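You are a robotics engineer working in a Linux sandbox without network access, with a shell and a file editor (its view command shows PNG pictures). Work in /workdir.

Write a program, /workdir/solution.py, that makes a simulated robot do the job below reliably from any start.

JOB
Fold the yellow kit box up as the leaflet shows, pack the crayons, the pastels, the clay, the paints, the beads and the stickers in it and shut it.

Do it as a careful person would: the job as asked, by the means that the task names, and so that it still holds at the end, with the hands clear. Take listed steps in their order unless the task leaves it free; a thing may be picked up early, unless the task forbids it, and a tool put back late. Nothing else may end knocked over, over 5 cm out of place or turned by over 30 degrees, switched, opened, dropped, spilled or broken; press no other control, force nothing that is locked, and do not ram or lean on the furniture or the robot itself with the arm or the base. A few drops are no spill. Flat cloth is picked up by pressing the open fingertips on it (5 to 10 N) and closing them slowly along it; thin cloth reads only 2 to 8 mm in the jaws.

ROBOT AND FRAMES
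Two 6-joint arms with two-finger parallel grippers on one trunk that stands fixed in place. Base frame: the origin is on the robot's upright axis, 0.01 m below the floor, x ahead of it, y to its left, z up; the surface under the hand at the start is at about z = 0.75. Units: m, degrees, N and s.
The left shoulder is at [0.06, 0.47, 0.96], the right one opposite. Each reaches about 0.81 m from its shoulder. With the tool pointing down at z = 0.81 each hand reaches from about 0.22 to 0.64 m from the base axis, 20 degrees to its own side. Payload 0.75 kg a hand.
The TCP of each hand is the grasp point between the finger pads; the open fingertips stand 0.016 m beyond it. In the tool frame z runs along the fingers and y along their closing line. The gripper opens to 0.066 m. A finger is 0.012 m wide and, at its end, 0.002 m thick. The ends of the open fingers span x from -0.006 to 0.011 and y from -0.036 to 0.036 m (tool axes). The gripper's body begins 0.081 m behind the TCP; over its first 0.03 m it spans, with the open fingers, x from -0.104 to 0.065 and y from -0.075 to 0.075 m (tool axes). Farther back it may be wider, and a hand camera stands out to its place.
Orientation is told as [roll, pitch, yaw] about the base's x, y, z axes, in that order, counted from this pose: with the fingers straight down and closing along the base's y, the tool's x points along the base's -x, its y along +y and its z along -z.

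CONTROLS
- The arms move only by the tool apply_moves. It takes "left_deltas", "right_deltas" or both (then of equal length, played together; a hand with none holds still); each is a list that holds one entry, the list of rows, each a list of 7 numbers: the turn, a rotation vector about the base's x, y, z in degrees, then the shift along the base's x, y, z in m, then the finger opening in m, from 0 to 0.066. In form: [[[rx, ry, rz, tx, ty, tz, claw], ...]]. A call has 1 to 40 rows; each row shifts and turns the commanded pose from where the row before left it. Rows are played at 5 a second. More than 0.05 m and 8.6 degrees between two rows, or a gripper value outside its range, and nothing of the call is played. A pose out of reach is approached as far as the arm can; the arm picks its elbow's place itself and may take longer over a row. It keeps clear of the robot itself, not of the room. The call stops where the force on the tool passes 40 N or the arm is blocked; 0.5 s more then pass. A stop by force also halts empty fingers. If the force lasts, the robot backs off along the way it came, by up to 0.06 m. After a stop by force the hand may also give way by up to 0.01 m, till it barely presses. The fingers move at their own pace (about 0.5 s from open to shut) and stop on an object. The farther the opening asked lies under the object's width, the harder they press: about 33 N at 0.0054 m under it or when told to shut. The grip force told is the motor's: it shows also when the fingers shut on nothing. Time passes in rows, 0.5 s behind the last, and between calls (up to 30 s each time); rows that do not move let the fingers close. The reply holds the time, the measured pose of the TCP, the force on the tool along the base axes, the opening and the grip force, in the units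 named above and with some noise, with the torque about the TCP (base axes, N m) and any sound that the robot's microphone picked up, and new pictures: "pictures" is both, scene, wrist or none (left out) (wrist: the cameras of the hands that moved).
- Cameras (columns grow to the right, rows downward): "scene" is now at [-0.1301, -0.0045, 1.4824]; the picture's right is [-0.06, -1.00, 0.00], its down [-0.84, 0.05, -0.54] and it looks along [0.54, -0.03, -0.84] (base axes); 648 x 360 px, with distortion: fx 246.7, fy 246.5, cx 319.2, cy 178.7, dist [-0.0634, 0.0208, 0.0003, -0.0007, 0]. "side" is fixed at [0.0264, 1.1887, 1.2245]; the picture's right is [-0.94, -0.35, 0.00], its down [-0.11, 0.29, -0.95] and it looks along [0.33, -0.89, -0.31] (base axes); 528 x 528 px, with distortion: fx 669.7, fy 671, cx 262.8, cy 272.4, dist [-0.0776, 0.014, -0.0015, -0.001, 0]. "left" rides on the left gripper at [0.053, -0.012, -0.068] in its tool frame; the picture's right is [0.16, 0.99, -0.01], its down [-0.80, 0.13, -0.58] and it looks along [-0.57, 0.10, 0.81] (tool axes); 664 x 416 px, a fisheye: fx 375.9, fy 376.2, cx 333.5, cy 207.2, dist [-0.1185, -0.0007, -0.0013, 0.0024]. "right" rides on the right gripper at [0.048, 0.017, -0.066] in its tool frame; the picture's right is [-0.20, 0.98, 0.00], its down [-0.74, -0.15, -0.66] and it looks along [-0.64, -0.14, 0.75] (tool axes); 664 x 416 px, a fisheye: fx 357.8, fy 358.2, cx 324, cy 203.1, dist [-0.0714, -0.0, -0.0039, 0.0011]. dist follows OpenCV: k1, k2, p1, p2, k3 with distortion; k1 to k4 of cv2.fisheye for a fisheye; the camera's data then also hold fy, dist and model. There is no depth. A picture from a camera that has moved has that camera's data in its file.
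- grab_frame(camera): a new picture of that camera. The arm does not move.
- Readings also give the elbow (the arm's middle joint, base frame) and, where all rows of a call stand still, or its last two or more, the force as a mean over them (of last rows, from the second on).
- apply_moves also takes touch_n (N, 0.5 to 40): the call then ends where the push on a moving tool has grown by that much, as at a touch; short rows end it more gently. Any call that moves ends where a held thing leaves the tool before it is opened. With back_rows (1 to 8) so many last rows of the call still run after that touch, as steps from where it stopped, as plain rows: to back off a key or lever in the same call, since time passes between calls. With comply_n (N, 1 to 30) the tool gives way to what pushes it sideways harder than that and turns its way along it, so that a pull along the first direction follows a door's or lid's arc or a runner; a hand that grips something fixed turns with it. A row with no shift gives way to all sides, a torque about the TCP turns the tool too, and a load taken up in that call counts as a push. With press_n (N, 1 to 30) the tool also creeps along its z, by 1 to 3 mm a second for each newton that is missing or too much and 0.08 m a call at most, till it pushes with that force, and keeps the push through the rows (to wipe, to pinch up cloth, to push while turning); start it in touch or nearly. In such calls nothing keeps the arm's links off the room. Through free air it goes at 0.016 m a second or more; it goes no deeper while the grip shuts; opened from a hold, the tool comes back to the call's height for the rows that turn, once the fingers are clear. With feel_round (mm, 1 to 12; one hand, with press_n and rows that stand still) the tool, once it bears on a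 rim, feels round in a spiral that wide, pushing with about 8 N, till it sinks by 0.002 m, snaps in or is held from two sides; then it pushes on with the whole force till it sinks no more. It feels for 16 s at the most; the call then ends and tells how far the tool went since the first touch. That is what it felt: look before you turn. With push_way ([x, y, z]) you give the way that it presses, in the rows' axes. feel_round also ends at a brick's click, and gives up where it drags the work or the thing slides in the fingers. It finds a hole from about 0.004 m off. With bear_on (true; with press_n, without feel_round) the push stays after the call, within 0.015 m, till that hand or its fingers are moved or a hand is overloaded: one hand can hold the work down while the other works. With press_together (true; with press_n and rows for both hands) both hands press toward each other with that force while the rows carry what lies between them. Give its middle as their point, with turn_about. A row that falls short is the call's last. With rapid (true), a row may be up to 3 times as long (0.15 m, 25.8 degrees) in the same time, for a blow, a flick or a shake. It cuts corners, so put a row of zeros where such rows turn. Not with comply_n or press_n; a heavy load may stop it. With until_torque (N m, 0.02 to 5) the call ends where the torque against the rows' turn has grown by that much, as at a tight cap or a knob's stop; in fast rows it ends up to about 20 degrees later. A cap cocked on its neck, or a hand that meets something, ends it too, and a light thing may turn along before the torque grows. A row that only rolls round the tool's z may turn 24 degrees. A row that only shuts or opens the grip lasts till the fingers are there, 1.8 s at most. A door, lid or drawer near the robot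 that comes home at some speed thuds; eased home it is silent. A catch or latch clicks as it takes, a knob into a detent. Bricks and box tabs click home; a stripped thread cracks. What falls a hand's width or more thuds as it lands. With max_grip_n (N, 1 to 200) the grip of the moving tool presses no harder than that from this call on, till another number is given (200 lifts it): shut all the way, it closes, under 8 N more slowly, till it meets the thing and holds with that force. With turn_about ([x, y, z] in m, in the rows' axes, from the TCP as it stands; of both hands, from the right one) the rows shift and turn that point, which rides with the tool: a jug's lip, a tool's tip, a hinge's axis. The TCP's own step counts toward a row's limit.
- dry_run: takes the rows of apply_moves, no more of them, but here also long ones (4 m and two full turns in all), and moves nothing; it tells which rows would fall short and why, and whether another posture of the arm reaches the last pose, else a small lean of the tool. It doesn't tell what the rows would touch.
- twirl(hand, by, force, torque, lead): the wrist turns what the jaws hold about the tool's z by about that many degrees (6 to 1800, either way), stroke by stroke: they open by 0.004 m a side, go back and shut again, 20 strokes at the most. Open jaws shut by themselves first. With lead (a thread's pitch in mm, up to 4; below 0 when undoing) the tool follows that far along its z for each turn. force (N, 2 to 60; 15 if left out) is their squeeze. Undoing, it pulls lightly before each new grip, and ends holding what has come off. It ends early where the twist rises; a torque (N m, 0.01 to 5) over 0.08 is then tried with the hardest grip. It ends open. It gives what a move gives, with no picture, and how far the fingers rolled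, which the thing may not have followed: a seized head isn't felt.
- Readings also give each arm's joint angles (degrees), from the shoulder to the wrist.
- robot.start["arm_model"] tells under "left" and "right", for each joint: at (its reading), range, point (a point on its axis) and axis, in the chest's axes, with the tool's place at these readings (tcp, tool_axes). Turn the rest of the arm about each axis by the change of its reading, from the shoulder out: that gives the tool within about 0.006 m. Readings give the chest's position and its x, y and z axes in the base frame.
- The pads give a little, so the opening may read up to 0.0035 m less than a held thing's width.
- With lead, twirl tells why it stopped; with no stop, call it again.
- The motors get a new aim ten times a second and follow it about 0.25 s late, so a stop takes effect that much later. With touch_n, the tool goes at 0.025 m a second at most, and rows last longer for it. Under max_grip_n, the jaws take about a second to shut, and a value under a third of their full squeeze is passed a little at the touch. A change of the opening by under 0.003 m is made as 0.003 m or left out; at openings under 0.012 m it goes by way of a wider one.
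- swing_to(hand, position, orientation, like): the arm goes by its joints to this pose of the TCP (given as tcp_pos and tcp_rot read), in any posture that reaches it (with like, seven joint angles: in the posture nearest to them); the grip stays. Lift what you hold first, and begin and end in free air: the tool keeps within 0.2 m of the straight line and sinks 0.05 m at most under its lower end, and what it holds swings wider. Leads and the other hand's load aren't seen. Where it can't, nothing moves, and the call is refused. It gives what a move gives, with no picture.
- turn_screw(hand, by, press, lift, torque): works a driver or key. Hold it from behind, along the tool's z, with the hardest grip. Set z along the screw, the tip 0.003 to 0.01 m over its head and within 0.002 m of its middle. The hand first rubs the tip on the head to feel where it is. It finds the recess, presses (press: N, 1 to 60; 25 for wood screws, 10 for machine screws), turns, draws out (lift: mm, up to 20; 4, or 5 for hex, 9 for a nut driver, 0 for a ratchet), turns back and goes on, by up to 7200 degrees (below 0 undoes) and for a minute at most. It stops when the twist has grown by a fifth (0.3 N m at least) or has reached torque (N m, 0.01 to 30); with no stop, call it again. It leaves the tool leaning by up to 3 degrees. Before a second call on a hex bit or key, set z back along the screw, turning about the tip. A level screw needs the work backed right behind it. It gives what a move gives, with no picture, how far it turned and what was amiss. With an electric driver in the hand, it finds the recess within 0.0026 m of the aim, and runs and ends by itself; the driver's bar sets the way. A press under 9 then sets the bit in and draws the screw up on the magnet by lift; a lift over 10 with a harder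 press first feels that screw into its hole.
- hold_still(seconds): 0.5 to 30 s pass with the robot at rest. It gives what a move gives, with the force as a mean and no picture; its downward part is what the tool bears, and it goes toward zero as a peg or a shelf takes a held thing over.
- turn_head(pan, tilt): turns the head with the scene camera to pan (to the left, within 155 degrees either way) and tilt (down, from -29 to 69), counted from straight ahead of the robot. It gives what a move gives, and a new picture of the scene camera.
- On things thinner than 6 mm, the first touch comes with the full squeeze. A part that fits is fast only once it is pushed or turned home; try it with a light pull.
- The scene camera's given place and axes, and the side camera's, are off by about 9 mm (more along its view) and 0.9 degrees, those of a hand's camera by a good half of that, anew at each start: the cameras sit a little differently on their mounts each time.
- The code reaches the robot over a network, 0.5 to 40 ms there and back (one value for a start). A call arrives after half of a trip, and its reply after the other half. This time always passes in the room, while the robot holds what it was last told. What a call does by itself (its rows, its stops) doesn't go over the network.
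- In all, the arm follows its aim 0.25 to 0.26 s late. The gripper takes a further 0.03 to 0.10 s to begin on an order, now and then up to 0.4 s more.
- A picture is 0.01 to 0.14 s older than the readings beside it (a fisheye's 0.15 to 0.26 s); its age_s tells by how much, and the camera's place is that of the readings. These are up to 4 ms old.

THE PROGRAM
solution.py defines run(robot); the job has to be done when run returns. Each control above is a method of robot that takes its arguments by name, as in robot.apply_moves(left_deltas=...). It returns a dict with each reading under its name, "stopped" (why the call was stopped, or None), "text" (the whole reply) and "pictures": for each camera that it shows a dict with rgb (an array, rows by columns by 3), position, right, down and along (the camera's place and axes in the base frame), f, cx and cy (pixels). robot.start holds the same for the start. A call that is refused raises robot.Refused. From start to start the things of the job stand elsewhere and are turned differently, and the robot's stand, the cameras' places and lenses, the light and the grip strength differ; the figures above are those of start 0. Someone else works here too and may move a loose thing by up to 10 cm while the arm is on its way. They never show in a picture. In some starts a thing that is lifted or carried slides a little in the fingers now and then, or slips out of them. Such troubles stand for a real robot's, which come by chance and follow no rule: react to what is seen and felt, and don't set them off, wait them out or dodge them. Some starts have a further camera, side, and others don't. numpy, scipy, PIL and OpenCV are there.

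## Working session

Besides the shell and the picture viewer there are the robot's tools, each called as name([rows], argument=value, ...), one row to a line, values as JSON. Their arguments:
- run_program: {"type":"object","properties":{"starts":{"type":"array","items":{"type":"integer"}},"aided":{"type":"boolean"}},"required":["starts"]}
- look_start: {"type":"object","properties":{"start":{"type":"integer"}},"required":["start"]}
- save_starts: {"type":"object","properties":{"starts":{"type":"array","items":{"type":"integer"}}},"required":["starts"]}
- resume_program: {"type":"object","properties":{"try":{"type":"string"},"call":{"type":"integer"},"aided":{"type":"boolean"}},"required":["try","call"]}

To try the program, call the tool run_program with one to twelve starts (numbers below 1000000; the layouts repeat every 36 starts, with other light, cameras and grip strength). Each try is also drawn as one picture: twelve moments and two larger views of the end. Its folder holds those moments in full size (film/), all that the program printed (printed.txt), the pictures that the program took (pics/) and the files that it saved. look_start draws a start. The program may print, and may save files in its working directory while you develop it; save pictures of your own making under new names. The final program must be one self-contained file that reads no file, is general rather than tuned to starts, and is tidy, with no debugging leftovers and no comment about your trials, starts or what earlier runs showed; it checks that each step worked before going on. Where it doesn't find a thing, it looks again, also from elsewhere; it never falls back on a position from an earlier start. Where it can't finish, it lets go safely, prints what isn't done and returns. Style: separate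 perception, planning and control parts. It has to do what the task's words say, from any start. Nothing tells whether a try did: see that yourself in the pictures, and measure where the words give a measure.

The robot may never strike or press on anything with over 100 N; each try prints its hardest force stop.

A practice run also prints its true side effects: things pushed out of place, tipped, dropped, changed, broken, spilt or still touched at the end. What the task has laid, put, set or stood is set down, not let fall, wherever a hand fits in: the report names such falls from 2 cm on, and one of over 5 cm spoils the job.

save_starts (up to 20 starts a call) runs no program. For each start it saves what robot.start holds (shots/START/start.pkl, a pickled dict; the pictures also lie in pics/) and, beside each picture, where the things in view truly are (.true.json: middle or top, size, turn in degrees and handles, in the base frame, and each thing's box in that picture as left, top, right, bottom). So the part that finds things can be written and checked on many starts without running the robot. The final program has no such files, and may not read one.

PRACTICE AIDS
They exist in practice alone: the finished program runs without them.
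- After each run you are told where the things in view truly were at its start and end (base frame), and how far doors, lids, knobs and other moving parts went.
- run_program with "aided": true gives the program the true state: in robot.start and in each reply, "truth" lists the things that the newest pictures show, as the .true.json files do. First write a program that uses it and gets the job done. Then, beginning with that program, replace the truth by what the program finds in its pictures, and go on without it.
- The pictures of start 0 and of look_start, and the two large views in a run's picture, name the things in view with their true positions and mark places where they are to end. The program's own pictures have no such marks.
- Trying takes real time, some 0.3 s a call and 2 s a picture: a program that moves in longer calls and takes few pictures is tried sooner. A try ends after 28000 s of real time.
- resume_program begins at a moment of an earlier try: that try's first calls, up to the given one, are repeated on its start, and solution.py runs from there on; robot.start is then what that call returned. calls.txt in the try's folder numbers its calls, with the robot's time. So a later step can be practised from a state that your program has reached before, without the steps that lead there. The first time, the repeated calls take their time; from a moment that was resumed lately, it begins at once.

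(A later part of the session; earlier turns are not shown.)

```bash
cd /workdir && cat src/30_box.py src/40_vision.py src/46_locate.py src/47_things.py
```

```text
# ======================================================================================
# Model of the box: origin under the middle of its floor, x to its right side, y to its back
# ======================================================================================
CARD = 0.003
HALF_WIDTH, HALF_DEPTH, WALL, LID = 0.0965, 0.0915, 0.05, 0.1746
EAR_CREASE = 0.0883
Panel = namedtuple("Panel", "parent pivot axis outline creases")


def make_panels():
    """The blank's panels as they lie flat. `creases` numbers the outline's edges that are not cut."""
    def symmetric(half):
        return half + [(-x, y) for x, y in half[::-1]]

    panels = {
        "floor": Panel(None, (0, 0), X, symmetric([(0.0965, -0.0915), (0.0965, 0.0915)]), (0, 1, 2, 3)),
        "front wall": Panel("floor", (0, -0.0915), -X, symmetric([(0.097, -0.1415), (0.097, -0.0915)]), (1, 3)),
        "wall top": Panel("front wall", (0, -0.1415), -X, symmetric([(0.094, -0.1485), (0.094, -0.1415)]), (1, 3)),
        "inner wall": Panel("wall top", (0, -0.1485), -X, symmetric(
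            [(0.036, -0.195), (0.038, -0.1975), (0.068, -0.1975), (0.07, -0.195), (0.0905, -0.195),
             (0.0935, -0.1485)]), (5,)),
        "back wall": Panel("floor", (0, 0.0915), X, symmetric([(0.097, 0.0915), (0.097, 0.1417)]), (1, 3)),
        "lid": Panel("back wall", (0, 0.1417), X, symmetric([(0.094, 0.1417), (0.094, 0.3148)]), (0, 1, 2, 3)),
        "lid flap": Panel("lid", (0, 0.3148), X, symmetric([(0.09, 0.3148), (0.0785, 0.357)]), (3,)),
    }
    sided = {
        "side": Panel("floor", (0.0965, 0), -Y, [(0.0965, -0.0883), (0.1465, -0.0883), (0.1465, 0.0883),
                                                 (0.0965, 0.0883)], (0, 2, 3)),
        "front ear": Panel("side", (0.122, -0.0883), -X, [(0.1, -0.0883), (0.1, -0.1465), (0.135, -0.1465),
                                                          (0.1447, -0.127), (0.1447, -0.0883)], (4,)),
        "back ear": Panel("side", (0.122, 0.0883), X, [(0.145, 0.0883), (0.145, 0.125), (0.135, 0.1445),
                                                       (0.1, 0.1445), (0.1, 0.0883)], (4,)),
        "lid wing": Panel("lid", (0.092, 0.228), -Y, [(0.094, 0.147), (0.108, 0.153), (0.122, 0.168),
                                                      (0.1365, 0.193), (0.1367, 0.291), (0.094, 0.3088)], (5,)),
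    }
    for side, sign in (("right", 1), ("left", -1)):
        for name, panel in sided.items():
            panels[f"{side} {name}"] = Panel(
                f"{side} side" if panel.parent == "side" else panel.parent, (sign * panel.pivot[0], panel.pivot[1]),
                panel.axis * [1, sign, 1], [(sign * x, y) for x, y in panel.outline], panel.creases)
    return {name: panel._replace(pivot=np.array([*panel.pivot, CARD / 2]),
                                 outline=np.array([[x, y, CARD / 2] for x, y in panel.outline]))
            for name, panel in panels.items()}


PANELS = make_panels()
NAMES = list(PANELS)
HINGES = NAMES[1:]
FLAT_SOLIDS = {name: Solid(pose((panel.outline.min(0) + panel.outline.max(0)) / 2), np.ptp(panel.outline, axis=0) + CARD * Z)
               for name, panel in PANELS.items()}


def panel_frames(angles):
    """For each panel, the pose that carries it from the flat blank to its folded place."""
    frames = {"floor": np.eye(4)}
    for name in HINGES:
        panel = PANELS[name]
        frames[name] = frames[panel.parent] @ turn_about(panel.pivot, panel.axis, angles.get(name, 0.0))
    return frames


def sample_edges(step=0.004):
    """Points along the panels' edges: place, outward direction, the panel's number and whether the edge is cut."""
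    samples = []
    for number, panel in enumerate(PANELS.values()):
        for edge, (start, end) in enumerate(zip(panel.outline, np.roll(panel.outline, -1, 0))):
            length = np.linalg.norm(end - start)
            outward = cross(unit(end - start), Z)
            outward *= np.sign(outward @ (start - panel.outline.mean(0)))
            if length >= 0.008:
                samples += [(start + unit(end - start) * along, outward, number, edge not in panel.creases)
                            for along in np.linspace(0.003, length - 0.003, max(1, int(length / step)))]
    return [np.array(column) for column in zip(*samples)]


EDGE_POINTS, EDGE_OUTWARDS, EDGE_OWNERS, EDGE_CUT = sample_edges()
SLIT = (np.abs(np.abs(EDGE_POINTS[:, 0]) - 0.0985) < 0.002) & (np.abs(EDGE_POINTS[:, 1]) < 0.146)
BLANK_RIM = EDGE_CUT & ~SLIT


# ======================================================================================
# Perception: pictures
# ======================================================================================
Pack = namedtuple("Pack", "size hue saturation")
PACKS = {"crayons": Pack(MM * np.array([87, 51.5, 18]), 5, 0.68), "pastels": Pack(MM * np.array([75, 43, 19]), 214, 0.62),
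         "clay": Pack(MM * np.array([70, 36, 21]), 128, 0.56), "paints": Pack(MM * np.array([62, 32, 18]), 27, 0.7),
         "beads": Pack(MM * np.array([48, 36, 21]), 333, 0.42), "stickers": Pack(MM * np.array([52, 40, 16]), 272, 0.42)}
COLOURS = [*PACKS, "table", "card", "grey", "dark"]


def tint(hue, saturation):
    return saturation * np.exp(1j * DEG * hue)


class View:
    """One picture with its lens and the state of the arms when it was taken."""

    def __init__(self, camera, picture, joints, widths):
        self.camera, self.lens, self.joints, self.widths = camera, picture, joints, widths
        self.rgb = cv2.GaussianBlur(np.asarray(picture["rgb"], np.float32), (0, 0), 0.8)
        self.brightness = self.rgb.mean(2)
        self.warmth = self.rgb[..., 0] - self.rgb[..., 2]
        self.yellowness = self.warmth / (3 * self.brightness + 30)
        left, _, right = np.linalg.svd(np.stack([picture[axis] for axis in ("right", "down", "along")], 1))
        self.given_pose = pose(picture["position"], left @ right)

    @cached_property
    def chroma(self):
        """Each pixel's saturation and hue as one complex number."""
        hue, saturation, _ = cv2.split(cv2.cvtColor(self.rgb / 255, cv2.COLOR_RGB2HSV))
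        return tint(hue, saturation)

    @cached_property
    def tints(self):
        """The chroma of each of COLOURS in this picture's light."""
        hue, saturation = np.angle(self.chroma, deg=True) % 360, np.abs(self.chroma)

        def typical(first, last, least, default):
            chosen = (hue > first) & (hue < last) & (saturation > least) & (self.brightness > 55)
            return (np.median(hue[chosen]), np.median(saturation[chosen])) if chosen.mean() > 0.01 else default

        table, card = typical(140, 245, 0.13, (200, 0.3)), typical(34, 65, 0.45, (44, 0.68))
        tints = {name: tint(pack.hue, pack.saturation) for name, pack in PACKS.items()}
        tints.update(table=tint(table[0], min(table[1], 0.48)), card=tint(*card), grey=0)
        tints.update(pastels=tint(214, max(0.58, abs(tints["table"]) + 0.26)), paints=tint(card[0] - 15, card[1]))
        return tints

    @cached_property
    def labels(self):
        """For each pixel, the number of the nearest of COLOURS."""
        nearest = np.argmin([np.abs(self.chroma - each) for each in self.tints.values()], 0)
        return np.where(self.rgb.max(2) > 33, nearest, COLOURS.index("dark"))

    def mask(self, *colours):
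        return np.isin(self.labels, [COLOURS.index(colour) for colour in colours]).astype(np.float32)

    @cached_property
    def backdrop(self):
        """+1 where the picture shows card, -1 where it shows the table."""
        return (self.yellowness > 0.12) - self.mask("table")

    def pixels(self, local):
        """Where points given in the camera's frame show in the picture."""
        k = self.lens["dist"]
        if self.lens["model"] == "fisheye":
            radius = np.hypot(local[..., 0], local[..., 1]) + 1e-12
            angle = np.minimum(np.arctan2(radius, local[..., 2]), 1.5)
            square = angle ** 2
            scale = angle * (1 + square * (k[0] + square * (k[1] + square * (k[2] + square * k[3])))) / radius
            x, y = local[..., 0] * scale, local[..., 1] * scale
        else:
            depth = np.maximum(local[..., 2], 1e-3)
            a, b = local[..., 0] / depth, local[..., 1] / depth
            square = np.minimum(a * a + b * b, 4)
            scale = 1 + square * (k[0] + square * (k[1] + square * k[4]))
            x = a * scale + 2 * k[2] * a * b + k[3] * (square + 2 * a * a)
            y = b * scale + k[2] * (square + 2 * b * b) + 2 * k[3] * a * b
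        return np.stack([self.lens["f"] * x + self.lens["cx"], self.lens["fy"] * y + self.lens["cy"]], -1)

    def project(self, eye, points):
        return self.pixels((points - eye[:3, 3]) @ eye[:3, :3])

    def silhouette(self, eye, *bodies):
        """Mask of what convex bodies, each given by its corners, cover in the picture."""
        mask = np.zeros(self.brightness.shape, np.uint8)
        for body in bodies:
            cv2.fillConvexPoly(mask, cv2.convexHull(np.round(self.project(eye, body)).astype(np.int32)), 1)
        return mask > 0

    def hidden(self, mount):
        """Mask of the fingers in the picture of their own camera."""
        width = self.widths[self.camera]
        blade = np.concatenate([finger_section(height, width) for height in np.arange(0, 0.061, 0.01)])
        root = np.array(list(itertools.product((-0.02, 0.022), width / 2 + np.linspace(0, 0.034, 4), (-0.042, -0.07))))
        return self.silhouette(mount, blade, root, blade * [1, -1, 1], root * [1, -1, 1])

    def cover(self, eye, outlines, shrink=1):
        """Mask of what flat shapes, each given by closely spaced points, cover in the picture."""
        mask = np.zeros(self.brightness[::shrink, ::shrink].shape, np.uint8)
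        pixels = np.round(16 / shrink * self.project(eye, np.concatenate(outlines))).astype(np.int32)
        for outline in np.split(pixels, np.cumsum([len(outline) for outline in outlines])[:-1]):
            cv2.fillPoly(mask, [outline], 1, shift=4)
        return mask

    def edge_pixels(self, eye, points, tangents, outwards):
        """Pixels of points on an edge, and the edge's outward normals in the picture."""
        pixels = self.project(eye, points)
        along = self.project(eye, points + MM * tangents) - pixels
        normals = unit(along[..., ::-1] * [1, -1])
        facing = np.sum((self.project(eye, points + MM * outwards) - pixels) * normals, -1, keepdims=True)
        return pixels, normals * np.where(facing < 0, -1, 1)


def sample(image, pixels):
    grid = np.asarray(pixels, np.float32)
    if grid.ndim == 2:
        return sample(image, grid[:, None])[:, 0]
    if not grid.size:
        return np.zeros(grid.shape[:2] + image.shape[2:], image.dtype)
    return cv2.remap(image, grid, None, cv2.INTER_LINEAR, borderValue=0)


class Profiles:
    """Short lines across an expected edge, sampled every half pixel."""

    def __init__(self, pixels, normals, reach):
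        steps = np.arange(-reach - 3, reach + 3.1, 0.5)
        self.offsets = steps[6:-6]
        self.grid = pixels[:, None] + normals[:, None] * steps[None, :, None]

    def flanks(self, image):
        values = sample(image, self.grid)
        return values[:, :-12], values[:, 12:]

    def slope(self, image):
        values = sample(image, self.grid)
        return values[:, 8:-4] - values[:, 4:-8]

    def peak(self, strength, allowed):
        """Which lines have an allowed peak, and its offset in pixels."""
        rows = np.arange(len(strength))
        best = np.clip(np.argmax(strength * allowed, 1), 1, strength.shape[1] - 2)
        before, top, after = (strength[rows, best + shift] for shift in (-1, 0, 1))
        found = allowed[rows, best] & (top >= before) & (top >= after) & (top > 0)
        return found, self.offsets[best] + 0.25 * (before - after) / np.minimum(before - 2 * top + after, -1e-6)


def finger_edges(width):
    """The fingers' outline as the hand's own camera sees it: points, tangents, outward directions."""
    sections = np.array([finger_section(height, width) for height in np.arange(0.002, 0.04, 0.0015)])
    end = np.linspace([-0.001, width / 2, 0.016], [0.005, width / 2, 0.016], 12)
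    points, tangents, outwards = [end], [np.tile(X, (12, 1))], [np.tile(Z, (12, 1))]
    for corner in (0, 2):
        points.append(sections[:, corner])
        tangents.append(unit(np.gradient(sections[:, corner], axis=0)))
        outwards.append(unit(sections[:, corner] - sections.mean(1)))
    return [np.concatenate(part + [half * [1, -1, 1] for half in part]) for part in (points, tangents, outwards)]


def fit_mount(view, mount):
    """Corrects a hand camera's pose in the tool frame by the outline of the open fingers."""
    edges = finger_edges(view.widths[view.camera])
    value = view.rgb.max(2)
    _, normals = view.edge_pixels(mount, *edges)
    shifts = MM * np.mgrid[-12:13, -12:13, -24:25:3].reshape(3, -1).T
    pixels = view.pixels(transform(inverse(mount), edges[0][::3]) - shifts[:, None])
    soft = cv2.GaussianBlur(np.log(value + 20), (0, 0), 2)
    contrast = sample(soft, pixels + 4 * normals[::3]) - sample(soft, pixels - 4 * normals[::3])
    twist = np.r_[0, 0, 0, shifts[np.argmax(contrast.sum(1))]]
    prior = np.diag(np.repeat([0.3 * DEG, 10 * MM], 3) ** -2.0)
    for reach in (10, 6, 4, 3, 3):
        pixels, normals = view.edge_pixels(mount @ small_pose(twist), *edges)
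        profiles = Profiles(pixels, normals, reach)
        inside, outside = profiles.flanks(value)
        found, offsets = profiles.peak(profiles.slope(value), (inside < 0.6 * outside) & (inside < 90))
        slopes = np.stack([np.sum((view.project(mount @ small_pose(twist + step), edges[0]) - pixels) * normals, 1)
                           for step in 1e-6 * np.eye(6)], 1) / 1e-6
        weighted = slopes.T * found / np.hypot(1, 4 * offsets / reach)
        twist += np.linalg.solve(weighted @ slopes + prior, weighted @ (offsets * found) - prior @ twist)
    return mount @ small_pose(twist)


# ======================================================================================
# Perception: the box while it is being folded
# ======================================================================================
SHRINK = 2


def box_mask(view, eye, points, shrink=1):
    """What the panels, given by their edge points, cover in a picture."""
    return view.cover(eye, np.split(points, np.flatnonzero(np.diff(EDGE_OWNERS)) + 1), shrink)


def open_table(view, eye, world, shrink):
    """Mask of the table's top without what the fingers hide from their own camera."""
    rim = np.concatenate(np.linspace(world.table_outline, np.roll(world.table_outline, -1, 0), 20, axis=1))
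    hidden = view.hidden(world.mounts[view.camera])[::shrink, ::shrink] if view.camera in HANDS else False
    return view.cover(eye, [rim], shrink) > hidden


def rival_states(world, changes):
    """The box's edge points as they are expected and in states that might be mistaken for that."""
    expected, hinges, rivals = world.state, world.slots["hinges"], []
    units, change = np.eye(len(expected)), np.array([changes.get(name, 0) for name in HINGES])
    for step in (0, *units[world.slots["box"][2:5]] * [[2 * DEG], [5 * MM], [5 * MM]], -change @ units[hinges],
                 *8 * DEG * units[hinges[np.abs(change) > 12 * DEG]].repeat(2, 0)):
        world.state = expected + step
        rivals.append(world.edge_points())
    world.state = expected
    return rivals


def telling_pixels(view, eye, world, rivals):
    """For each rival state, in how many pixels it would differ from the first in a picture from `eye`."""
    masks = np.array([box_mask(view, eye, points, 4) for points in rivals])
    return np.sum((masks[1:] != masks[0]) & open_table(view, eye, world, 4), (1, 2))


def match_silhouette(view, eye, poses, reach):
    """Finds the edges and creases at which the folded box shows against the table."""
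    frames = poses[EDGE_OWNERS]
    points = np.einsum("nij,nj->ni", frames[:, :3, :3], EDGE_POINTS) + frames[:, :3, 3]
    outwards, faces = np.einsum("nij,nj->ni", frames[:, :3, :3], EDGE_OUTWARDS), frames[:, :3, 2]
    covered = box_mask(view, eye, points)
    pixels, normals = view.edge_pixels(eye, points, cross(faces, outwards), outwards)
    facing = np.sign(np.sum((view.project(eye, points + MM * faces) - pixels) * normals, 1))
    points = points + CARD / 2 * facing[:, None] * faces
    pixels = view.project(eye, points)
    profiles = Profiles(pixels, normals, reach)
    card, table = profiles.flanks(view.backdrop)
    found, offsets = profiles.peak(profiles.slope(view.rgb[..., 2]), (card > 0.5) & (table < -0.5))
    found &= sample(covered, pixels[:, None] + normals[:, None] * [[2], [4], [reach + 3]]).max(1) == 0
    return points[found], EDGE_OWNERS[found], (pixels + normals * offsets[:, None])[found], normals[found]


def locate_box(world, views, changes, far=False):
    """Updates the box's place and its creases. They may have gone any part of the way that `changes` tells."""
    eyes = [world.eye(view) for view in views]
    backdrops = [view.backdrop[::SHRINK, ::SHRINK] * open_table(view, eye, world, SHRINK) for view, eye in zip(views, eyes)]
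    expected, change = world.state, np.zeros(len(world.state))
    change[world.slots["hinges"]] = [changes.get(name, 0) for name in HINGES]

    def overlap(state):
        world.state = state
        points, surprise = world.edge_points(), np.abs(state - expected)[world.slots["hinges"]].max() / DEG
        return sum(np.vdot(backdrop, box_mask(view, eye, points, SHRINK))
                   for view, eye, backdrop in zip(views, eyes, backdrops)) - 2 * surprise

    place = world.slots["box"][2:5]
    best = max(expected + np.outer(np.arange(-1, 0.25, 0.1), change), key=overlap)
    for slot in np.flatnonzero(np.abs(change) > 20 * DEG):
        best = max(best + np.outer(np.arange(-0.3, 0.25, 0.1), change * np.eye(len(best))[slot]), key=overlap)
    strides = np.r_[np.eye(len(best))[place] * [[5], [1], [1]], [8 * change]]
    for size in MM * np.array([32, 16, 8, 4, 2][0 if far else 3:]):
        for _ in range(12):
            start, best = best, max([best, *(best + size * strides), *(best - size * strides)], key=overlap)
            if best is start:
                break
    world.state = best
    spreads = np.full(len(best), 1e-6)
    spreads[place] = 3 * DEG, 10 * MM, 10 * MM
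    spreads[world.slots["hinges"]] += [2 * DEG * (abs(angle) > 3 * DEG and name not in world.locked) for name, angle in world.angles.items()]
    world.covariance = np.diag((spreads + 0.1 * np.abs(change)) ** 2)
    return world.refine(views, match_silhouette, (8, 6, 4, 3, 3))


# ======================================================================================
# Perception: the packs and the leaflet
# ======================================================================================
LOOKALIKES = {"paints": ["card"], "crayons": ["paints"], "beads": ["crayons"]}
LEAFLET_SIZE, LEAFLET_LEAN = np.array([0.004, 0.42, 0.3]), 30 * DEG


def rectangle(length, width, yaw):
    """A turned rectangle as a mask of plan cells."""
    x, y, _ = np.moveaxis(CELL * np.mgrid[-20:21, -20:21, :1].transpose(1, 2, 3, 0)[:, :, 0] @ rotation(Z * yaw), -1, 0)
    return ((np.abs(x) < length / 2) & (np.abs(y) < width / 2)).astype(np.float32)


def average(plan, mask):
    return cv2.filter2D(plan, -1, mask / mask.sum(), borderType=cv2.BORDER_CONSTANT)


def find_pack(view, eye, name, ground, allowed, on_card=False):
    """A pack that lies at the height `ground` within the allowed pixels, as a solid, or None."""
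    size = PACKS[name].size
    pixels = plan_pixels(view, eye, ground + size[2] / 2)
    own = sample((view.mask(name) + 0.7 * view.mask(*LOOKALIKES.get(name, ())) * (not on_card)) * allowed, pixels)
    bare = sample(view.mask("table"), pixels) + on_card
    best = (-np.inf,)
    for yaw in np.arange(0, 180, 15) * DEG:
        ring = rectangle(*size[:2] + 0.04, yaw) - rectangle(*size[:2] + 0.016, yaw)
        scores = (average(own, rectangle(*size[:2], yaw)) - average(own, ring)) * np.minimum(average(bare, ring) / 0.55, 1)
        best = max(best, (scores.max(), *PLAN[np.unravel_index(np.argmax(scores), scores.shape)], yaw))
    if best[0] < 0.4:
        return None
    return fit_pack(view, eye, name, ground, allowed, *best[1:])


def fit_pack(view, eye, name, ground, allowed, x, y, yaw):
    """Fits a pack's place and size to how far its patch of colour reaches in each direction."""
    def solid(values):
        size = PACKS[name].size * values[3]
        return Solid(level_pose(*values[:2], ground + size[2] / 2, values[2]), size)

    start = np.array([x, y, yaw, 1])
    core = view.silhouette(eye, corners(solid([x, y, yaw, 0.8])))
    colour = view.chroma[core]
    rivals = np.min([np.abs(view.chroma - view.tints[other]) for other in ("table", "card", "grey")], 0)
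    patch = np.abs(view.chroma - np.median(colour.real) - 1j * np.median(colour.imag)) < np.minimum(rivals, 0.35)
    patch &= allowed & view.silhouette(eye, corners(solid(start)._replace(size=PACKS[name].size + (0.03, 0.03, 0))))
    patch &= view.brightness > 0.2 * np.median(view.brightness[core])
    _, parts = cv2.connectedComponents(cv2.morphologyEx(patch.astype(np.uint8), cv2.MORPH_OPEN, np.ones((3, 3))))
    patch = np.isin(parts, parts[core & (parts > 0)])
    if not patch.any():
        return None
    directions = polar(np.arange(0, 360, 5) * DEG)
    reach = (np.argwhere(patch)[:, ::-1] @ directions).max(0) + 0.5

    def misfit(values):
        return np.r_[(view.project(eye, corners(solid(values))) @ directions).max(0) - reach, 45 * (values[3] - 1)]

    fits = [least_squares(misfit, start + (0, 0, turn, 0), loss="soft_l1", x_scale=(MM, MM, DEG, 0.02))
            for turn in (0, np.pi / 2)]
    best = min(fits, key=lambda fit: fit.cost).x
    return solid(best) if 0.75 < best[3] < 1.18 else None


def box_silhouette(view, world):
    return box_mask(view, world.eye(view), world.edge_points()) > 0


def find_packs(view, world, names):
    """Those of the named packs that the picture shows on the table."""
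    eye, found, allowed = world.eye(view), {}, ~box_silhouette(view, world)
    for name in names:
        pack = find_pack(view, eye, name, world.table, allowed)
        if pack:
            found[name] = pack
            allowed &= ~view.silhouette(eye, corners(pack))
    return found


def find_pack_near(view, world, name, near=None):
    """A pack in a close picture, on the box or on the table, and if given not far from where it was."""
    eye, box = world.eye(view), box_silhouette(view, world)
    allowed = view.silhouette(eye, corners(near._replace(size=near.size + (0.24, 0.24, 0)))) if near else True
    shade = name == "paints" and box.any() and view.brightness < 0.7 * np.median(view.brightness[box])  # shaded card looks orange
    return (find_pack(view, eye, name, world.table, allowed & ~box)
            or find_pack(view, eye, name, world.table + CARD, allowed & box & np.logical_not(shade), on_card=True))


def plainness(view, world, name, pack):
    """The share of a pack that shows in its colour; glare or a poor fit lessens it."""
    return view.mask(name)[view.silhouette(world.eye(view), corners(pack))].mean() if pack else 0


def find_table(view, eye, table):
    """The outline of as much of the table's top as the picture shows."""
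    plan = sample(view.mask("table"), plan_pixels(view, eye, table)) > 0.5
    _, parts, stats, _ = cv2.connectedComponentsWithStats(cv2.morphologyEx(plan.astype(np.uint8), cv2.MORPH_OPEN, np.ones((7, 7))))
    large = (parts > 0) & (stats[parts, cv2.CC_STAT_AREA] > 0.25 * stats[1:, cv2.CC_STAT_AREA].max())
    hull = cv2.convexHull(PLAN[large].astype(np.float32))[:, 0]
    return np.c_[hull, np.full(len(hull), table)]


def find_leaflet(view, eye, table):
    """The leaflet as a leaning slab, from where its white lower edge stands on the table, or None."""
    pixels = plan_pixels(view, eye, table)
    lit = np.median(view.brightness[view.mask("table") > 0])
    plan = sample(view.mask("grey") * (view.brightness > 0.8 * lit) - view.mask("table"), pixels)
    half = LEAFLET_SIZE[1] / 2
    along = np.linspace(0.01 - half, half - 0.01, 40)
    white = [(x, y, 0) for x in (0.005, 0.012) for y in along]
    bare = [(-x, y, 0) for x, y, _ in white] + [(x, side * (half + y), 0) for x in (0.005, 0.012)
                                                 for side in (1, -1) for y in np.arange(0.01, 0.07, 0.01)]
    score, x, y, yaw = search_plan(plan, np.array(white + bare), np.repeat([1, -1], [len(white), len(bare)]), range(-60, 61))
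    if score < 0.5:
        return None
    return Solid(level_pose(x, y, table, yaw) @ pose(axes=rotation(Y * LEAFLET_LEAN)) @ pose(LEAFLET_SIZE * Z / 2), LEAFLET_SIZE)
```

```bash
cd /workdir && cat src/45_estimate.py src/60_control.py src/devwrap.py src/e7.py build.py
```

```text
# ======================================================================================
# Perception: where the arms, the cameras and the box truly are
# ======================================================================================
TABLE_GUESS = 0.745
CELL = 0.004
PLAN = np.mgrid[0:1:CELL, -0.8:0.8:CELL].transpose(1, 2, 0)


class World:
    """Joint estimate, with covariance, of the arms' errors, the cameras' errors and the box's state."""

    SPREADS = {
        **{f"{hand} joints": DEG * np.array([1, 1, 1, 2.5, 2.5, 2.5]) for hand in HANDS},
        **{f"{hand} base": np.repeat([0.4 * DEG, 3 * MM], 3) for hand in HANDS},
        **{f"{hand} camera": np.repeat([0.2 * DEG, 0.2 * MM], 3) for hand in HANDS},
        "scene camera": np.array([0.7 * DEG] * 3 + [6 * MM, 6 * MM, 14 * MM]),
        "box": np.array([0.02 * DEG, 0.02 * DEG, 3 * DEG, 20 * MM, 20 * MM, 12 * MM]),
        "hinges": np.full(len(HINGES), 0.01 * DEG),
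    }
    VIEW_SPREAD = np.repeat([0.12 * DEG, 0.5 * MM], 3)

    def __init__(self, kinematics):
        self.kinematics, self.mounts, self.things, self.slots = kinematics, {}, {}, {}
        self.locked = []  # creases that cannot move any more
        self.table_outline = np.array([[0, -1, 0], [1, -1, 0], [1, 1, 0], [0, 1, 0]])
        size = 0
        for name, spread in self.SPREADS.items():
            self.slots[name] = np.arange(size, size + len(spread))
            size += len(spread)
        self.state = np.zeros(size)
        self.covariance = np.diag(np.concatenate(list(self.SPREADS.values())) ** 2)

    def part(self, name):
        return self.state[self.slots[name]]

    @property
    def box(self):
        roll, pitch, yaw, *position = self.part("box")
        return pose(position, rotation(Z * yaw) @ rotation([roll, pitch, 0]))

    @property
    def angles(self):
        return dict(zip(HINGES, self.part("hinges")))

    @property
    def table(self):
        return self.part("box")[5]

    def expect(self, angles):
        for name, angle in angles.items():
            self.state[self.slots["hinges"][HINGES.index(name)]] = angle

    def solids(self, angles):
        """The box's panels, with some of its angles changed, and the other things on the table."""
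        box, frames = self.box, panel_frames({**self.angles, **angles})
        return {**{name: Solid(box @ frames[name] @ flat.pose, flat.size) for name, flat in FLAT_SOLIDS.items()},
                **self.things, "base plate": BASE_PLATE}

    def base(self, hand):
        shoulder = pose(self.kinematics[hand].shoulder)
        return shoulder @ small_pose(self.part(hand + " base")) @ inverse(shoulder)

    def tip(self, hand, q):
        """True pose of the fingertips at the given joint readings."""
        return self.base(hand) @ self.kinematics[hand].forward(q + self.part(hand + " joints")) @ TIP

    def joints_for(self, hand, tip, near=None):
        """The joint readings at which the fingertips truly have this pose."""
        return self.kinematics[hand].solve(inverse(self.base(hand)) @ tip @ inverse(TIP), near) - self.part(hand + " joints")

    def eye(self, view):
        if view.camera not in HANDS:
            return view.given_pose @ small_pose(self.part("scene camera"))
        return (self.tip(view.camera, view.joints[view.camera]) @ small_pose(self.part(view.camera + " camera"))
                @ inverse(TIP) @ self.mounts[view.camera])

    def panel_poses(self):
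        return self.box @ np.array(list(panel_frames(self.angles).values()))

    def edge_points(self):
        frames = self.panel_poses()[EDGE_OWNERS]
        return np.einsum("nij,nj->ni", frames[:, :3, :3], EDGE_POINTS) + frames[:, :3, 3]

    def move_box(self, motion):
        box = motion @ self.box
        self.state[self.slots["box"][2:5]] = np.arctan2(box[1, 0], box[0, 0]), box[0, 3], box[1, 3]

    def twists(self, measure, slots):
        """How the poses that `measure` returns move with each state variable, as 4x4 rates."""
        back = np.linalg.inv(measure())
        rates = []
        for slot in slots:
            self.state[slot] += 1e-6
            rates.append((measure() @ back - np.eye(4)) / 1e-6)
            self.state[slot] -= 1e-6
        return np.array(rates)

    def camera_slots(self, view):
        kinds = ("joints", "base", "camera") if view.camera in HANDS else ("camera",)
        return np.concatenate([self.slots[f"{view.camera} {kind}"] for kind in kinds])

    def refine(self, views, match, reaches, guesses=None):
        """Fits the state to the box's edges in the views; returns the number of edge points that agree."""
        size = len(self.state)
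        start, slack = self.state.copy(), np.zeros((len(views), 6))
        prior = np.diag(np.r_[np.zeros(size), np.tile(self.VIEW_SPREAD, len(views)) ** -2.0])
        prior[:size, :size] = np.linalg.inv(self.covariance)
        box_slots = np.r_[self.slots["box"], self.slots["hinges"]]
        for round_number, reach in enumerate(reaches):
            information = prior.copy()
            pull = prior @ np.r_[start - self.state, -slack.ravel()]
            poses, box_rates, agreeing = self.panel_poses(), self.twists(self.panel_poses, box_slots), []
            for number, view in enumerate(views):
                eye = self.eye(view) @ small_pose(slack[number])
                guessed = guesses is not None and round_number < len(reaches) // 2
                points, owners, seen, normals = match(view, self.box @ guesses[number] if guessed else eye, poses, reach)
                pixels = view.project(eye, points)
                errors = np.sum((seen - pixels) * normals, 1)
                gradient = np.stack([np.sum((view.project(eye, points + 1e-5 * axis) - pixels) * normals, 1)
                                     for axis in (X, Y, Z)], 1) / 1e-5
                full = np.c_[points, np.ones(len(points))]
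                slopes = np.zeros((len(points), len(pull)))
                slopes[:, box_slots] = np.einsum("ni,knij,nj->nk", gradient, box_rates[:, owners, :3], full)
                slots = self.camera_slots(view)
                eye_rates = self.twists(lambda: self.eye(view), slots)
                slopes[:, slots] = -np.einsum("ni,kij,nj->nk", gradient, eye_rates[:, :3], full)
                slopes[:, size + 6 * number:size + 6 * number + 6] = -np.c_[
                    cross(points - eye[:3, 3], gradient) @ eye[:3, :3], gradient @ eye[:3, :3]]
                scale = 50 if guessed else reach / 3
                weighted = slopes.T / (1 + (errors / scale) ** 2)
                information += weighted @ slopes
                pull += weighted @ errors
                agreeing.append(int(np.sum(np.abs(errors) < 1.2)))
            step = np.linalg.solve(information, pull)
            self.state += step[:size]
            slack += step[size:].reshape(-1, 6)
        self.covariance = np.linalg.inv(information)[:size, :size]
        return agreeing


def match_outline(view, eye, poses, reach):
    """Finds the cut edges where the card shows against the table."""
    frames = poses[EDGE_OWNERS]
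    points = np.einsum("nij,nj->ni", frames[:, :3, :3], EDGE_POINTS) + frames[:, :3, 3]
    outwards = np.einsum("nij,nj->ni", frames[:, :3, :3], EDGE_OUTWARDS)
    faces, sight = frames[:, :3, 2], eye[:3, 3] - points
    towards = np.sign(np.sum(faces * sight, 1)) * np.where(np.sum(outwards * sight, 1) > 0, -0.2, 0.5)
    points = points + faces * CARD * towards[:, None]
    pixels, normals = view.edge_pixels(eye, points, cross(faces, outwards), outwards)
    profiles = Profiles(pixels, normals, reach)
    card, table = profiles.flanks(view.yellowness)
    inside, outside = profiles.flanks(view.brightness)
    allowed = ((card > 0.14) & (table < 0.06) & (inside > 45) & (outside > 40)
               & (outside > 0.45 * inside) & (inside > 0.55 * outside))
    found, offsets = profiles.peak(-profiles.slope(view.warmth), allowed)
    found &= BLANK_RIM
    return points[found], EDGE_OWNERS[found], (pixels + normals * offsets[:, None])[found], normals[found]


def card_evidence(view, blur):
    """+1 where the picture shows card, -1 where it shows something else that is lit, else 0."""
    evidence = np.where(view.brightness > 45, np.where(view.yellowness > 0.14, 1, -1), 0)
    return cv2.GaussianBlur(evidence.astype(np.float32), (0, 0), blur)


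def outline_probes():
    """Points just inside and just outside the flat blank, and the evidence expected at them."""
    points, outwards = EDGE_POINTS[BLANK_RIM][::4], EDGE_OUTWARDS[BLANK_RIM][::4]
    return np.r_[points - 0.01 * outwards, points + 0.01 * outwards], np.repeat([1.0, -1.0], len(points))


def plan_pixels(view, eye, height):
    """Where the cells of a level plan of the table show in a picture."""
    return view.project(eye, np.dstack([PLAN, np.full(PLAN.shape[:2], height)]))


def search_plan(plan, probes, expected, yaws):
    """Where a pattern of probes best finds what it expects: (score, x, y, yaw)."""
    best = (-np.inf,)
    for yaw in DEG * np.array(yaws):
        kernel = np.zeros((201, 201), np.float32)
        cells = np.round((probes @ rotation(Z * yaw).T)[:, :2] / CELL).astype(int) + 100
        np.add.at(kernel, tuple(cells.T), expected / len(expected))
        scores = cv2.filter2D(plan, -1, kernel, borderType=cv2.BORDER_CONSTANT)
        best = max(best, (scores.max(), *PLAN[np.unravel_index(np.argmax(scores), scores.shape)], yaw))
    return best


def search_blank(view, eye):
    """Rough place of the flat blank on the table: (score, x, y, yaw)."""
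    plan = sample(card_evidence(view, 1), plan_pixels(view, eye, TABLE_GUESS))
    return search_plan(plan, *outline_probes(), range(0, 360, 2))


def align_to_blank(view, eye):
    """A camera's pose in the frame of the flat blank, from a guess that may be degrees off."""
    probes, expected = outline_probes()
    turns = DEG * np.mgrid[-12:13, -12:13, -8:9:2].reshape(3, -1).T
    pixels = view.pixels(transform(inverse(eye), probes) @ Rotation.from_rotvec(turns).as_matrix())
    eye = eye @ pose(axes=rotation(turns[np.argmax(sample(card_evidence(view, 3), pixels) @ expected)]))
    flat = np.tile(np.eye(4), (len(PANELS), 1, 1))
    damping = np.diag(np.repeat([1 * DEG, 5 * MM], 3) ** -2.0)
    for reach in (16, 16, 12, 12, 8, 8, 5, 3):
        points, _, seen, normals = match_outline(view, eye, flat, reach)
        pixels = view.project(eye, points)
        errors = np.sum((seen - pixels) * normals, 1)
        slopes = np.stack([np.sum((view.project(eye @ small_pose(step), points) - pixels) * normals, 1)
                           for step in 1e-6 * np.eye(6)], 1) / 1e-6
        weighted = slopes.T / (1 + (2 * errors / reach) ** 2)
        eye = eye @ small_pose(np.linalg.solve(weighted @ slopes + damping, weighted @ errors))
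    return eye


# ======================================================================================
# Control
# ======================================================================================
Row = namedtuple("Row", "q width load heading", defaults=(None,))


class Servo:
    """Leads one soft arm's command by its sag and its friction, so that the joints arrive where they should."""

    def __init__(self, kinematics, reply):
        self.kinematics = kinematics
        self.read(reply)
        self.target = Row(self.q, OPEN, NO_LOAD)
        self.lean, self.bias = np.zeros(6), np.zeros(6)
        self.command = kinematics.forward(self.aim(self.q) + START_LEAD)

    def read(self, reply):
        self.q = self.kinematics.read_joints(reply)
        self.width = reply[self.kinematics.hand + "_width"]

    def aim(self, q):
        load = self.kinematics.gravity_load(q)
        return q - SAG_PER_LOAD * load + self.lean * (FRICTION + FRICTION_PER_LOAD * np.abs(load)) + self.bias

    def loaded(self, row):
        return row.q + self.kinematics.deflection(row.q, row.load)

    def advance(self, row):
        """The robot's row of seven numbers that leads on to this target."""
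        loaded = self.loaded(row)
        if row.heading is None:
            change = (loaded - self.loaded(self.target)) / (0.04 * DEG) + (loaded - row.q) / (0.5 * DEG)
        else:
            change = 0.25 * np.sign(self.kinematics.solve(pose(MM * row.heading) @ self.kinematics.forward(row.q), row.q) - row.q)
        self.lean = np.clip(self.lean + change, -1, 1)
        self.bias *= np.exp(-np.abs(row.q - self.target.q)[:5].max() / (40 * DEG))
        command = self.kinematics.forward(self.aim(loaded))
        turn = rotation_vector(command[:3, :3] @ self.command[:3, :3].T) / DEG
        deltas = np.r_[turn, command[:3, 3] - self.command[:3, 3], row.width]
        self.target, self.command = row, command
        return deltas

    def push(self):
        """The force with which the fingertips push, from how far the joints lag behind their aims."""
        compliance = np.stack([self.kinematics.deflection(self.q, axis) for axis in np.eye(6)[:3]], 1)
        return np.linalg.lstsq(compliance, self.loaded(self.target) - self.q, rcond=None)[0]

    def correct(self):
        """Learns from where the joints came to rest in free air."""
        error = self.target.q - self.q
        off = np.abs(error) > DEG * np.array([0.08, 0.08, 0.12, 0.2, 0.2, 0.5])
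        self.bias += np.clip(error, -DEG, DEG) * off * np.where(error * self.lean > 0, 0.8, 0.3)
        self.lean = np.sign(error) * off

    def recover(self):
        """After a stop the robot has put its command back to where the arm stands."""
        self.target = Row(self.q, self.target.width, NO_LOAD)
        self.lean, self.bias = np.zeros(6), np.zeros(6)
        self.command = self.kinematics.forward(self.aim(self.q))


class Arms:
    """Moves the fingertips of both hands along true paths and takes pictures."""

    def __init__(self, robot, world):
        self.robot, self.world = robot, world
        self.servos = {hand: Servo(world.kinematics[hand], robot.start) for hand in HANDS}
        self.offsets, self.clicks = dict.fromkeys(HANDS, 0 * Z), 0

    def tip(self, hand):
        return self.world.tip(hand, self.servos[hand].q)

    def target(self, hand):
        return self.world.tip(hand, self.servos[hand].target.q)

    def miss(self, hand):
        return self.tip(hand)[:3, 3] - self.target(hand)[:3, 3]

    def lower_finger(self, hand):
        tip, width = self.tip(hand), self.servos[hand].width
        return tip[:3, 3] - np.sign(tip[2, 1]) * tip[:3, 1] * width / 2

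    def views(self, reply):
        joints = {hand: servo.q for hand, servo in self.servos.items()}
        widths = {hand: servo.width for hand, servo in self.servos.items()}
        return [View(camera, picture, joints, widths) for camera, picture in reply["pictures"].items()
                if camera != "side"]

    def look(self, *cameras):
        return [view for camera in cameras for view in self.views(self.robot.grab_frame(camera=camera))]

    def note(self, reply):
        """Takes in the readings of a reply; raises if the robot stopped."""
< truncated lines 307-322 >
... row in part] for hand, part in rows.items()])
        size = np.maximum(np.linalg.norm(deltas[..., :3], axis=2) / 8.5, np.linalg.norm(deltas[..., 3:6], axis=2) / 0.049)
        pieces = np.maximum(np.ceil(size.max(0)), 1).astype(int)
        deltas[..., :6] /= pieces[None, :, None]
        deltas = np.round(np.repeat(deltas, pieces, 1), 9)
        both = {hand: rows.get(hand, [servo.target] * len(pieces)) for hand, servo in self.servos.items()}
        for first in range(0, deltas.shape[1], 40):
            lists = {hand + "_deltas": [part[first:first + 40].tolist()] for hand, part in zip(rows, deltas)}
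            try:
                self.note(self.robot.apply_moves(**lists, **options))
            except Slip as stop:
                if carrying:
                    raise
                played = first + int(re.findall(r"row (\d+)", f"{stop} row 40")[0])
                done = min(np.searchsorted(np.cumsum(pieces), played), len(pieces) - 1)
                return self.play({hand: part[done:] for hand, part in both.items()}, carrying=len(pieces) == 1, **options)

    def move(self, paths, rest=0, **options):
        """Follows straight lines through waypoints; the hands reach their n-th waypoints together."""
        rows = {hand: [self.servos[hand].target] for hand in paths}
        for leg in zip(*([shifted(goal, self.offsets[hand]) for goal in path] for hand, path in paths.items())):
            starts = [self.world.tip(hand, rows[hand][-1].q) for hand in paths]
            count = 1
            for start, goal in zip(starts, leg):
                distance, angle = separation(start, goal.tip)
                count = max(count, int(np.ceil(max(distance / goal.pace, angle / min(7 * DEG, 8 * goal.pace)) - 0.2)))
            for hand, start, goal in zip(paths, starts, leg):
                before = rows[hand][-1]
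                for share in np.arange(1, count + 1) / count:
                    q = self.world.joints_for(hand, blend(start, goal.tip, share), rows[hand][-1].q)
                    if q[2] < KINK + DEG or np.any(q < JOINT_RANGE[0]) or np.any(q > JOINT_RANGE[1]):
                        raise Failure(f"the {hand} hand cannot reach its way")
                    rows[hand].append(Row(q, before.width + share * (goal.width - before.width),
                                          before.load + share * (goal.load - before.load), goal.heading))
        self.play({hand: part[1:] for hand, part in rows.items()}, rest, **options)

    def land(self, goals):
        """Lets the hands sink under their waypoints' loads till they bear; later moves keep to the height found."""
        self.offsets.update({hand: self.offsets[hand] * [1, 1, 0] + LANDING * Z for hand in goals})
        for _ in range(8):
            if not goals:
                return
            self.move({hand: [goal] for hand, goal in goals.items()}, rest=1)
            for hand in goals:
                self.offsets[hand] = self.offsets[hand] + self.miss(hand) * Z
            goals = {hand: goal for hand, goal in goals.items() if abs(self.miss(hand)[2]) > 0.5 * MM}

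    def swing(self, goals, rest=0, carrying=False):
        """Moves by the joints through free air; `goals` holds joint angles and an opening for a hand."""
        self.offsets.update(dict.fromkeys(goals, 0 * Z))
        before = {hand: self.servos[hand].target[:2] for hand in HANDS}
        rows = {hand: [] for hand in HANDS}
        for station in Room(self.world).route(before, goals):
            count = 0
            for hand in HANDS:
                tips = [self.world.tip(hand, q) for q in np.linspace(before[hand][0], station[hand][0], 9)]
                distance, angle = 8 * np.max([separation(a, b) for a, b in zip(tips, tips[1:])], 0)
                count = max(count, int(np.ceil(max(distance / 0.042, angle / (8 * DEG), 1e-3))))
            for hand in HANDS:
                rows[hand] += [Row(q, station[hand][1], NO_LOAD)
                               for q in np.linspace(before[hand][0], station[hand][0], count + 1)[1:]]
            before = station
        self.play({hand: rows[hand] for hand in goals}, rest, carrying)

    def station(self, hand, waypoint):
        return self.world.joints_for(hand, waypoint.tip), waypoint.width

    def first_stations(self, *plans):
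        return {plan.hand: self.station(plan.hand, plan.stroke["approach"][0]) for plan in plans}

    def back_off(self):
        """After a stop: both hands let go and rise, the higher one first."""
        room = Room(self.world)
        for hand in sorted(HANDS, key=lambda hand: -self.tip(hand)[2, 3]):
            servo = self.servos[hand]
            rows = [Row(q, min(servo.width + 0.016, OPEN), NO_LOAD)
                    for q in np.linspace(servo.q, room.lifted(hand, servo.q, 0.07, 0), 8)]
            with suppress(Failure):
                self.play({hand: rows[:1] * 2 + rows}, max_grip_n=200)

    def settle(self, *hands, within=1.5 * MM):
        """Works off what is left of the hands' errors in free air."""
        for _ in range(4):
            off = [hand for hand in hands if np.linalg.norm(self.miss(hand)) > within]
            if not off:
                return
            for hand in off:
                self.servos[hand].correct()
            self.play({hand: [self.servos[hand].target] for hand in off}, rest=1)


import pickle, time, base64, traceback
np.set_printoptions(precision=1, suppress=True, linewidth=200)
class Recorder:
    """dev only: logs every call and checkpoints"""
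    def __init__(s, robot, n0=0):
        s.r = robot; s.start = robot.start; s.Refused = robot.Refused; s.n = n0; s.log = []; s.marks = {}; s.ctx = None; s.truth = robot.start.get('truth'); s.lines = []
        s.rec('start', {}, robot.start)
    def rec(s, name, kw, res):
        e = {k: v for k, v in res.items() if k not in ('pictures', 'text')}
        e['pictures'] = {c: {k: v for k, v in p.items() if k != 'rgb'} for c, p in res.get('pictures', {}).items()}
        e['extra'] = [l for l in res['text'].split('\n') if not l.startswith(('left', 'right', 'chest', 'head', 'time', 'taken', 'stops so far'))]
        e.update(n=s.n, call=name, kw=kw)
        if e['extra']: s.say('!', ' '.join(e['extra']).replace('the force on the tool passed its limit', 'FORCE').split('the hardest at')[-1][:70])
        if s.ctx:
            a = s.ctx; e['state'] = a.world.state.copy(); e['mounts'] = dict(a.world.mounts)
            e['servo'] = {h: dict(q=v.q, w=v.width, target=tuple(v.target), lean=v.lean.copy(), bias=v.bias.copy(), command=v.command) for h, v in a.servos.items()}
        if res.get('truth'): s.truth = res['truth']
        if 'time_s' in res: s.last = res
        s.log.append(e)
    def say(s, *a): s.lines.append(f'[{s.n}] ' + ' '.join(map(str, a)))
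    def __getattr__(s, name):
        def f(**kw):
            res = getattr(s.r, name)(**kw); s.n += 1; s.rec(name, kw, res); return res
        return f
    def mark(s, name, extra=None):
        a = s.ctx
        s.marks[name] = pickle.loads(pickle.dumps(dict(n=s.n, extra=extra, world=(a.world.state, a.world.covariance, a.world.mounts), things={k: tuple(v) for k, v in a.world.things.items()}, offset=s.__dict__.get('offset'), outline=a.world.table_outline,
            servo={h: dict(q=v.q, width=v.width, target=tuple(v.target), lean=v.lean, bias=v.bias, command=v.command) for h, v in a.servos.items()})))
        s.say('== mark', name, 't', s.last['time_s'] if 'last' in s.__dict__ else '')
    def save(s):
        pickle.dump(dict(log=s.log, marks=s.marks), open('log.pkl', 'wb')); open('say.txt', 'w').write('\n'.join(s.lines) + '\n')
def restore(robot, M):
    rec = Recorder(robot, M.get('n', 0)); w = World({h: Kinematics(h) for h in HANDS})
    if 'world' in M: w.state, w.covariance, w.mounts = M['world']
    w.things = {k: Solid(*v) for k, v in M.get('things', {}).items()}; rec.offset = M.get('offset'); w.table_outline = M.get('outline', w.table_outline)
    if 'servo' in M:
        a = Arms.__new__(Arms); a.robot, a.world, a.servos, a.offsets, a.clicks = rec, w, {}, dict.fromkeys(HANDS, 0 * Z), 0
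        for h, d in M['servo'].items():
            v = Servo.__new__(Servo); v.__dict__.update(d, kinematics=w.kinematics[h], target=Row(*d['target'])); a.servos[h] = v
    else: a = Arms(rec, w)
    rec.ctx = a
    global R; R = rec
    return a
def tell(tag, *hands):
    a = R.ctx; B = inverse(a.world.box)
    for h in hands:
        R.say(tag, h[0], 'at', transform(B, a.tip(h)[:3, 3]) / MM, 'miss', B[:3, :3] @ a.miss(h) / MM, 'push', B[:3, :3] @ a.servos[h].push(), 'F', np.round(B[:3, :3] @ R.last[h + '_wrist_force']).astype(int), 'w %.0f' % (a.servos[h].width / MM))
def short(n): return ''.join(x[0] for x in n.replace('yellow kit box ', '').split())
def snap(tag, *cams):
    for c in cams: R.grab_frame(camera=c)
    if R.truth:
        b = [t for t in R.truth if t['name'] == 'yellow kit box']
        R.say(tag, 'TRUE', *['tilt %s' % t['tilt'] for t in b if t['tilt']], ' '.join(sorted('%s=%.1f' % (short(t['name']), t['now']) for t in R.truth if abs(t.get('now', 0)) > .5 and not (short(t['name']) in ('fw', 'iw', 'wt', 'lfe', 'rfe', 'ls', 'rs') and R.ctx.world.angles['lid flap'] > 1))))
def run(robot):
    global SAVED
    if robot.start.get('time_s', 1) == 0 and 'MOCK' not in globals(): SAVED = base64.b64encode(pickle.dumps({}))
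    a = restore(robot, pickle.loads(base64.b64decode(SAVED)))
    try: experiment(a, a.world)
    except Exception as e: R.say('Traceback', *['%s:%d' % (f.name, f.lineno) for f in traceback.extract_tb(e.__traceback__)[-6:]], repr(e)[:150])
    finally: R.save()
def tool(w, p, pointing, closing, off=0):
    z = unit(pointing); y = unit(np.array(closing) - z * (z @ closing))
    return w.box @ pose(np.array(p) * MM - y * off, np.stack([np.cross(y, z), y, z], 1))
def lean(d, a): return -Z * np.cos(a * DEG) - unit(d) * np.sin(a * DEG)
def now(n): return ([x['now'] for x in R.truth if x['name'].endswith(n)] + [np.nan])[0]
def spy(job, pics=()):
    play, begin = job.play, job.begin
    def wrapped(phase, W=None, *more, **kw):
        if not W: return
        r = play(phase, W, *more, **kw)
        if phase in pics and phase in W.stroke: tell(phase, W.hand); snap(phase, W.hand)
        return r
    def begun(*plans):
        R.say('plan', plans[0].make.func.__name__[:9], *['%s %.2f %s' % (p.hand[0], p.cost, [v for k, v in p.make.keywords.items() if k not in ('motion', 'bend', 'press', 'pack')]) for p in plans]); return begin(*plans)
    def surveyed(expected=None, before=None, busy=None, survey=job.watcher.survey):
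        n = len(R.log); s0 = job.world.state.copy(); views = survey(expected, before, busy); R.log[-1]['survey'] = (s0, expected, before, busy, list(job.world.locked)); check(n, expected); return views
    def inspected(name, near, inspect=job.watcher.inspect):
        p = inspect(name, near); T = [t for t in R.truth or () if t['name'] == name]; w = R.ctx.world
        R.log[-1]['inspect'] = (name, tuple(near), p and tuple(p))
        if p and T and 'MOCK' not in globals():
            c = transform(R.offset, T[0]['centre'])
            R.say('pack', name, 'err', (p.pose[:3, 3] - c) / MM, 'turn %.0f' % ((np.arctan2(p.pose[1, 0], p.pose[0, 0]) / DEG - T[0].get('turn', T[0].get('yaw', 0)) + 45) % 90 - 45), 'w %.0f' % (p.size[1] / MM), 'in box', transform(inverse(w.box), c) / MM)
        else: R.say('pack', name, bool(p), bool(T))
        return p
    job.play, job.begin, job.watcher.survey, job.watcher.inspect = wrapped, begun, surveyed, inspected
    return job
SYNC = False
def check(n, expected):
    w = R.ctx.world; T = list({t['name']: t for e in R.log[n:] if e['pictures'] for t in e.get('truth', ())}.values())
    if 'MOCK' in globals() or not T: return R.say('seen', *['%s=%.0f' % (short(k), w.angles[k] / DEG) for k in expected or ()])
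    A = {t['name'][15:]: t['now'] * DEG for t in T if 'now' in t}
    B = R.offset @ true_pose(T, {**w.angles, **A}); D = inverse(B) @ w.box
    R.say('seen err %.1f %.1f %.1f' % (D[0, 3] / MM, D[1, 3] / MM, D[1, 0] / DEG), *['%s=%.0f/%.0f' % (short(k), w.angles[k] / DEG, A.get(k, np.nan) / DEG) for k in HINGES if k in (expected or ()) or abs(A.get(k, w.angles[k]) - w.angles[k]) > 6 * DEG])
    R.log[-1]['true'] = (B, A, expected)
    if SYNC: w.expect(A); w.state[w.slots['box'][2:5]] = np.arctan2(B[1, 0], B[0, 0]), B[0, 3], B[1, 3]
def true_pose(T, angles):
    F = panel_frames(angles); A = []; B = []
    for t in T:
        n = t['name'].replace('yellow kit box ', '')
        if n == 'yellow kit box': A.append((0, 0)); B.append(t['centre'][:2])
        if n in HINGES: A.append(transform(F[n], PANELS[n].pivot)[:2]); B.append(t['pivot'][:2])
    A = np.array(A); B = np.array(B); a = A - A.mean(0); b = B - B.mean(0)
    M = pose(axes=rotation(Z * np.arctan2((a[:, 0] * b[:, 1] - a[:, 1] * b[:, 0]).sum(), (a * b).sum()))); M[:2, 3] = B.mean(0) - M[:2, :2] @ A.mean(0)
    return M
def calibrated(a):
    Watcher(a).calibrate(); w = a.world; R.offset = w.box @ inverse(pose(w.table * Z) @ true_pose(R.start['truth'], {})); R.mark('cal')
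    T = {t['name']: t for t in R.start['truth']}
    R.say('table %.4f' % w.table, 'leaflet' in w.things, *[(transform(inverse(R.offset), w.things[n].pose[:3, 3]) - T[n]['centre'])[:2] / MM if n in w.things and n in T else n for n in PACKS])
def experiment(a, w):
    j = spy(Job(a), SPY)
    parts = dict(cal=lambda: calibrated(a), **{t: partial(j.fold_box, [g]) for t, g in zip(['s', 'e', 'f1', 'f2', 'b', 'w'], FOLDING)}, p=j.pack_box, l=j.shut_box)
    done = pickle.loads(base64.b64decode(SAVED)).get('name')
    if done == 'w2': done = 'w'; j.watcher.note_room(j.watcher.overview()); j.watcher.survey()
    if done in ('f2', 'b', 'w', 'p'): w.locked = list(LOCK_FRONT.outcome); w.expect({k: v * DEG for k, v in LOCK_FRONT.outcome.items()})
    if done == 'p': j.watcher.packed = set(PACKS); j.watcher.survey()
    for tag in list(parts)[list(parts).index(done) + 1 if done else 0:]:
        parts[tag]()
        if tag != 'cal': R.mark(tag)
SPY = ('nip', 'roll', 'hold')
import sys,glob,pickle,base64
# build.py exp.py [calN | run mark]
src=''.join(open(f).read() for f in sorted(glob.glob('src/[0-9]*.py')))
if len(sys.argv)>1:
    M={}
    if len(sys.argv)==3: M=dict(world=pickle.load(open(sys.argv[2]+'.pkl','rb')))
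    if len(sys.argv)==4:
        f=glob.glob(f'runs/{sys.argv[2]}*/log.pkl')[0]; M=dict(pickle.load(open(f,'rb'))['marks'][sys.argv[3]],name=sys.argv[3]); print('resume',f.split('/')[1],'call',M['n'])
    i=sys.argv[2][3:] if len(sys.argv)==3 else f.split('/')[1].split('start')[1] if len(sys.argv)==4 else ''
    if M.get('offset') is None and glob.glob(f'off{i}.pkl'): M['offset']=pickle.load(open(f'off{i}.pkl','rb'))
    src+='\n\nSAVED=%r\n'%base64.b64encode(pickle.dumps(M)).decode()+open('src/devwrap.py').read()+open('src/'+sys.argv[1]).read()
compile(src,'s','exec'); open('solution.py','w').write(src.rstrip()+'\n')
```

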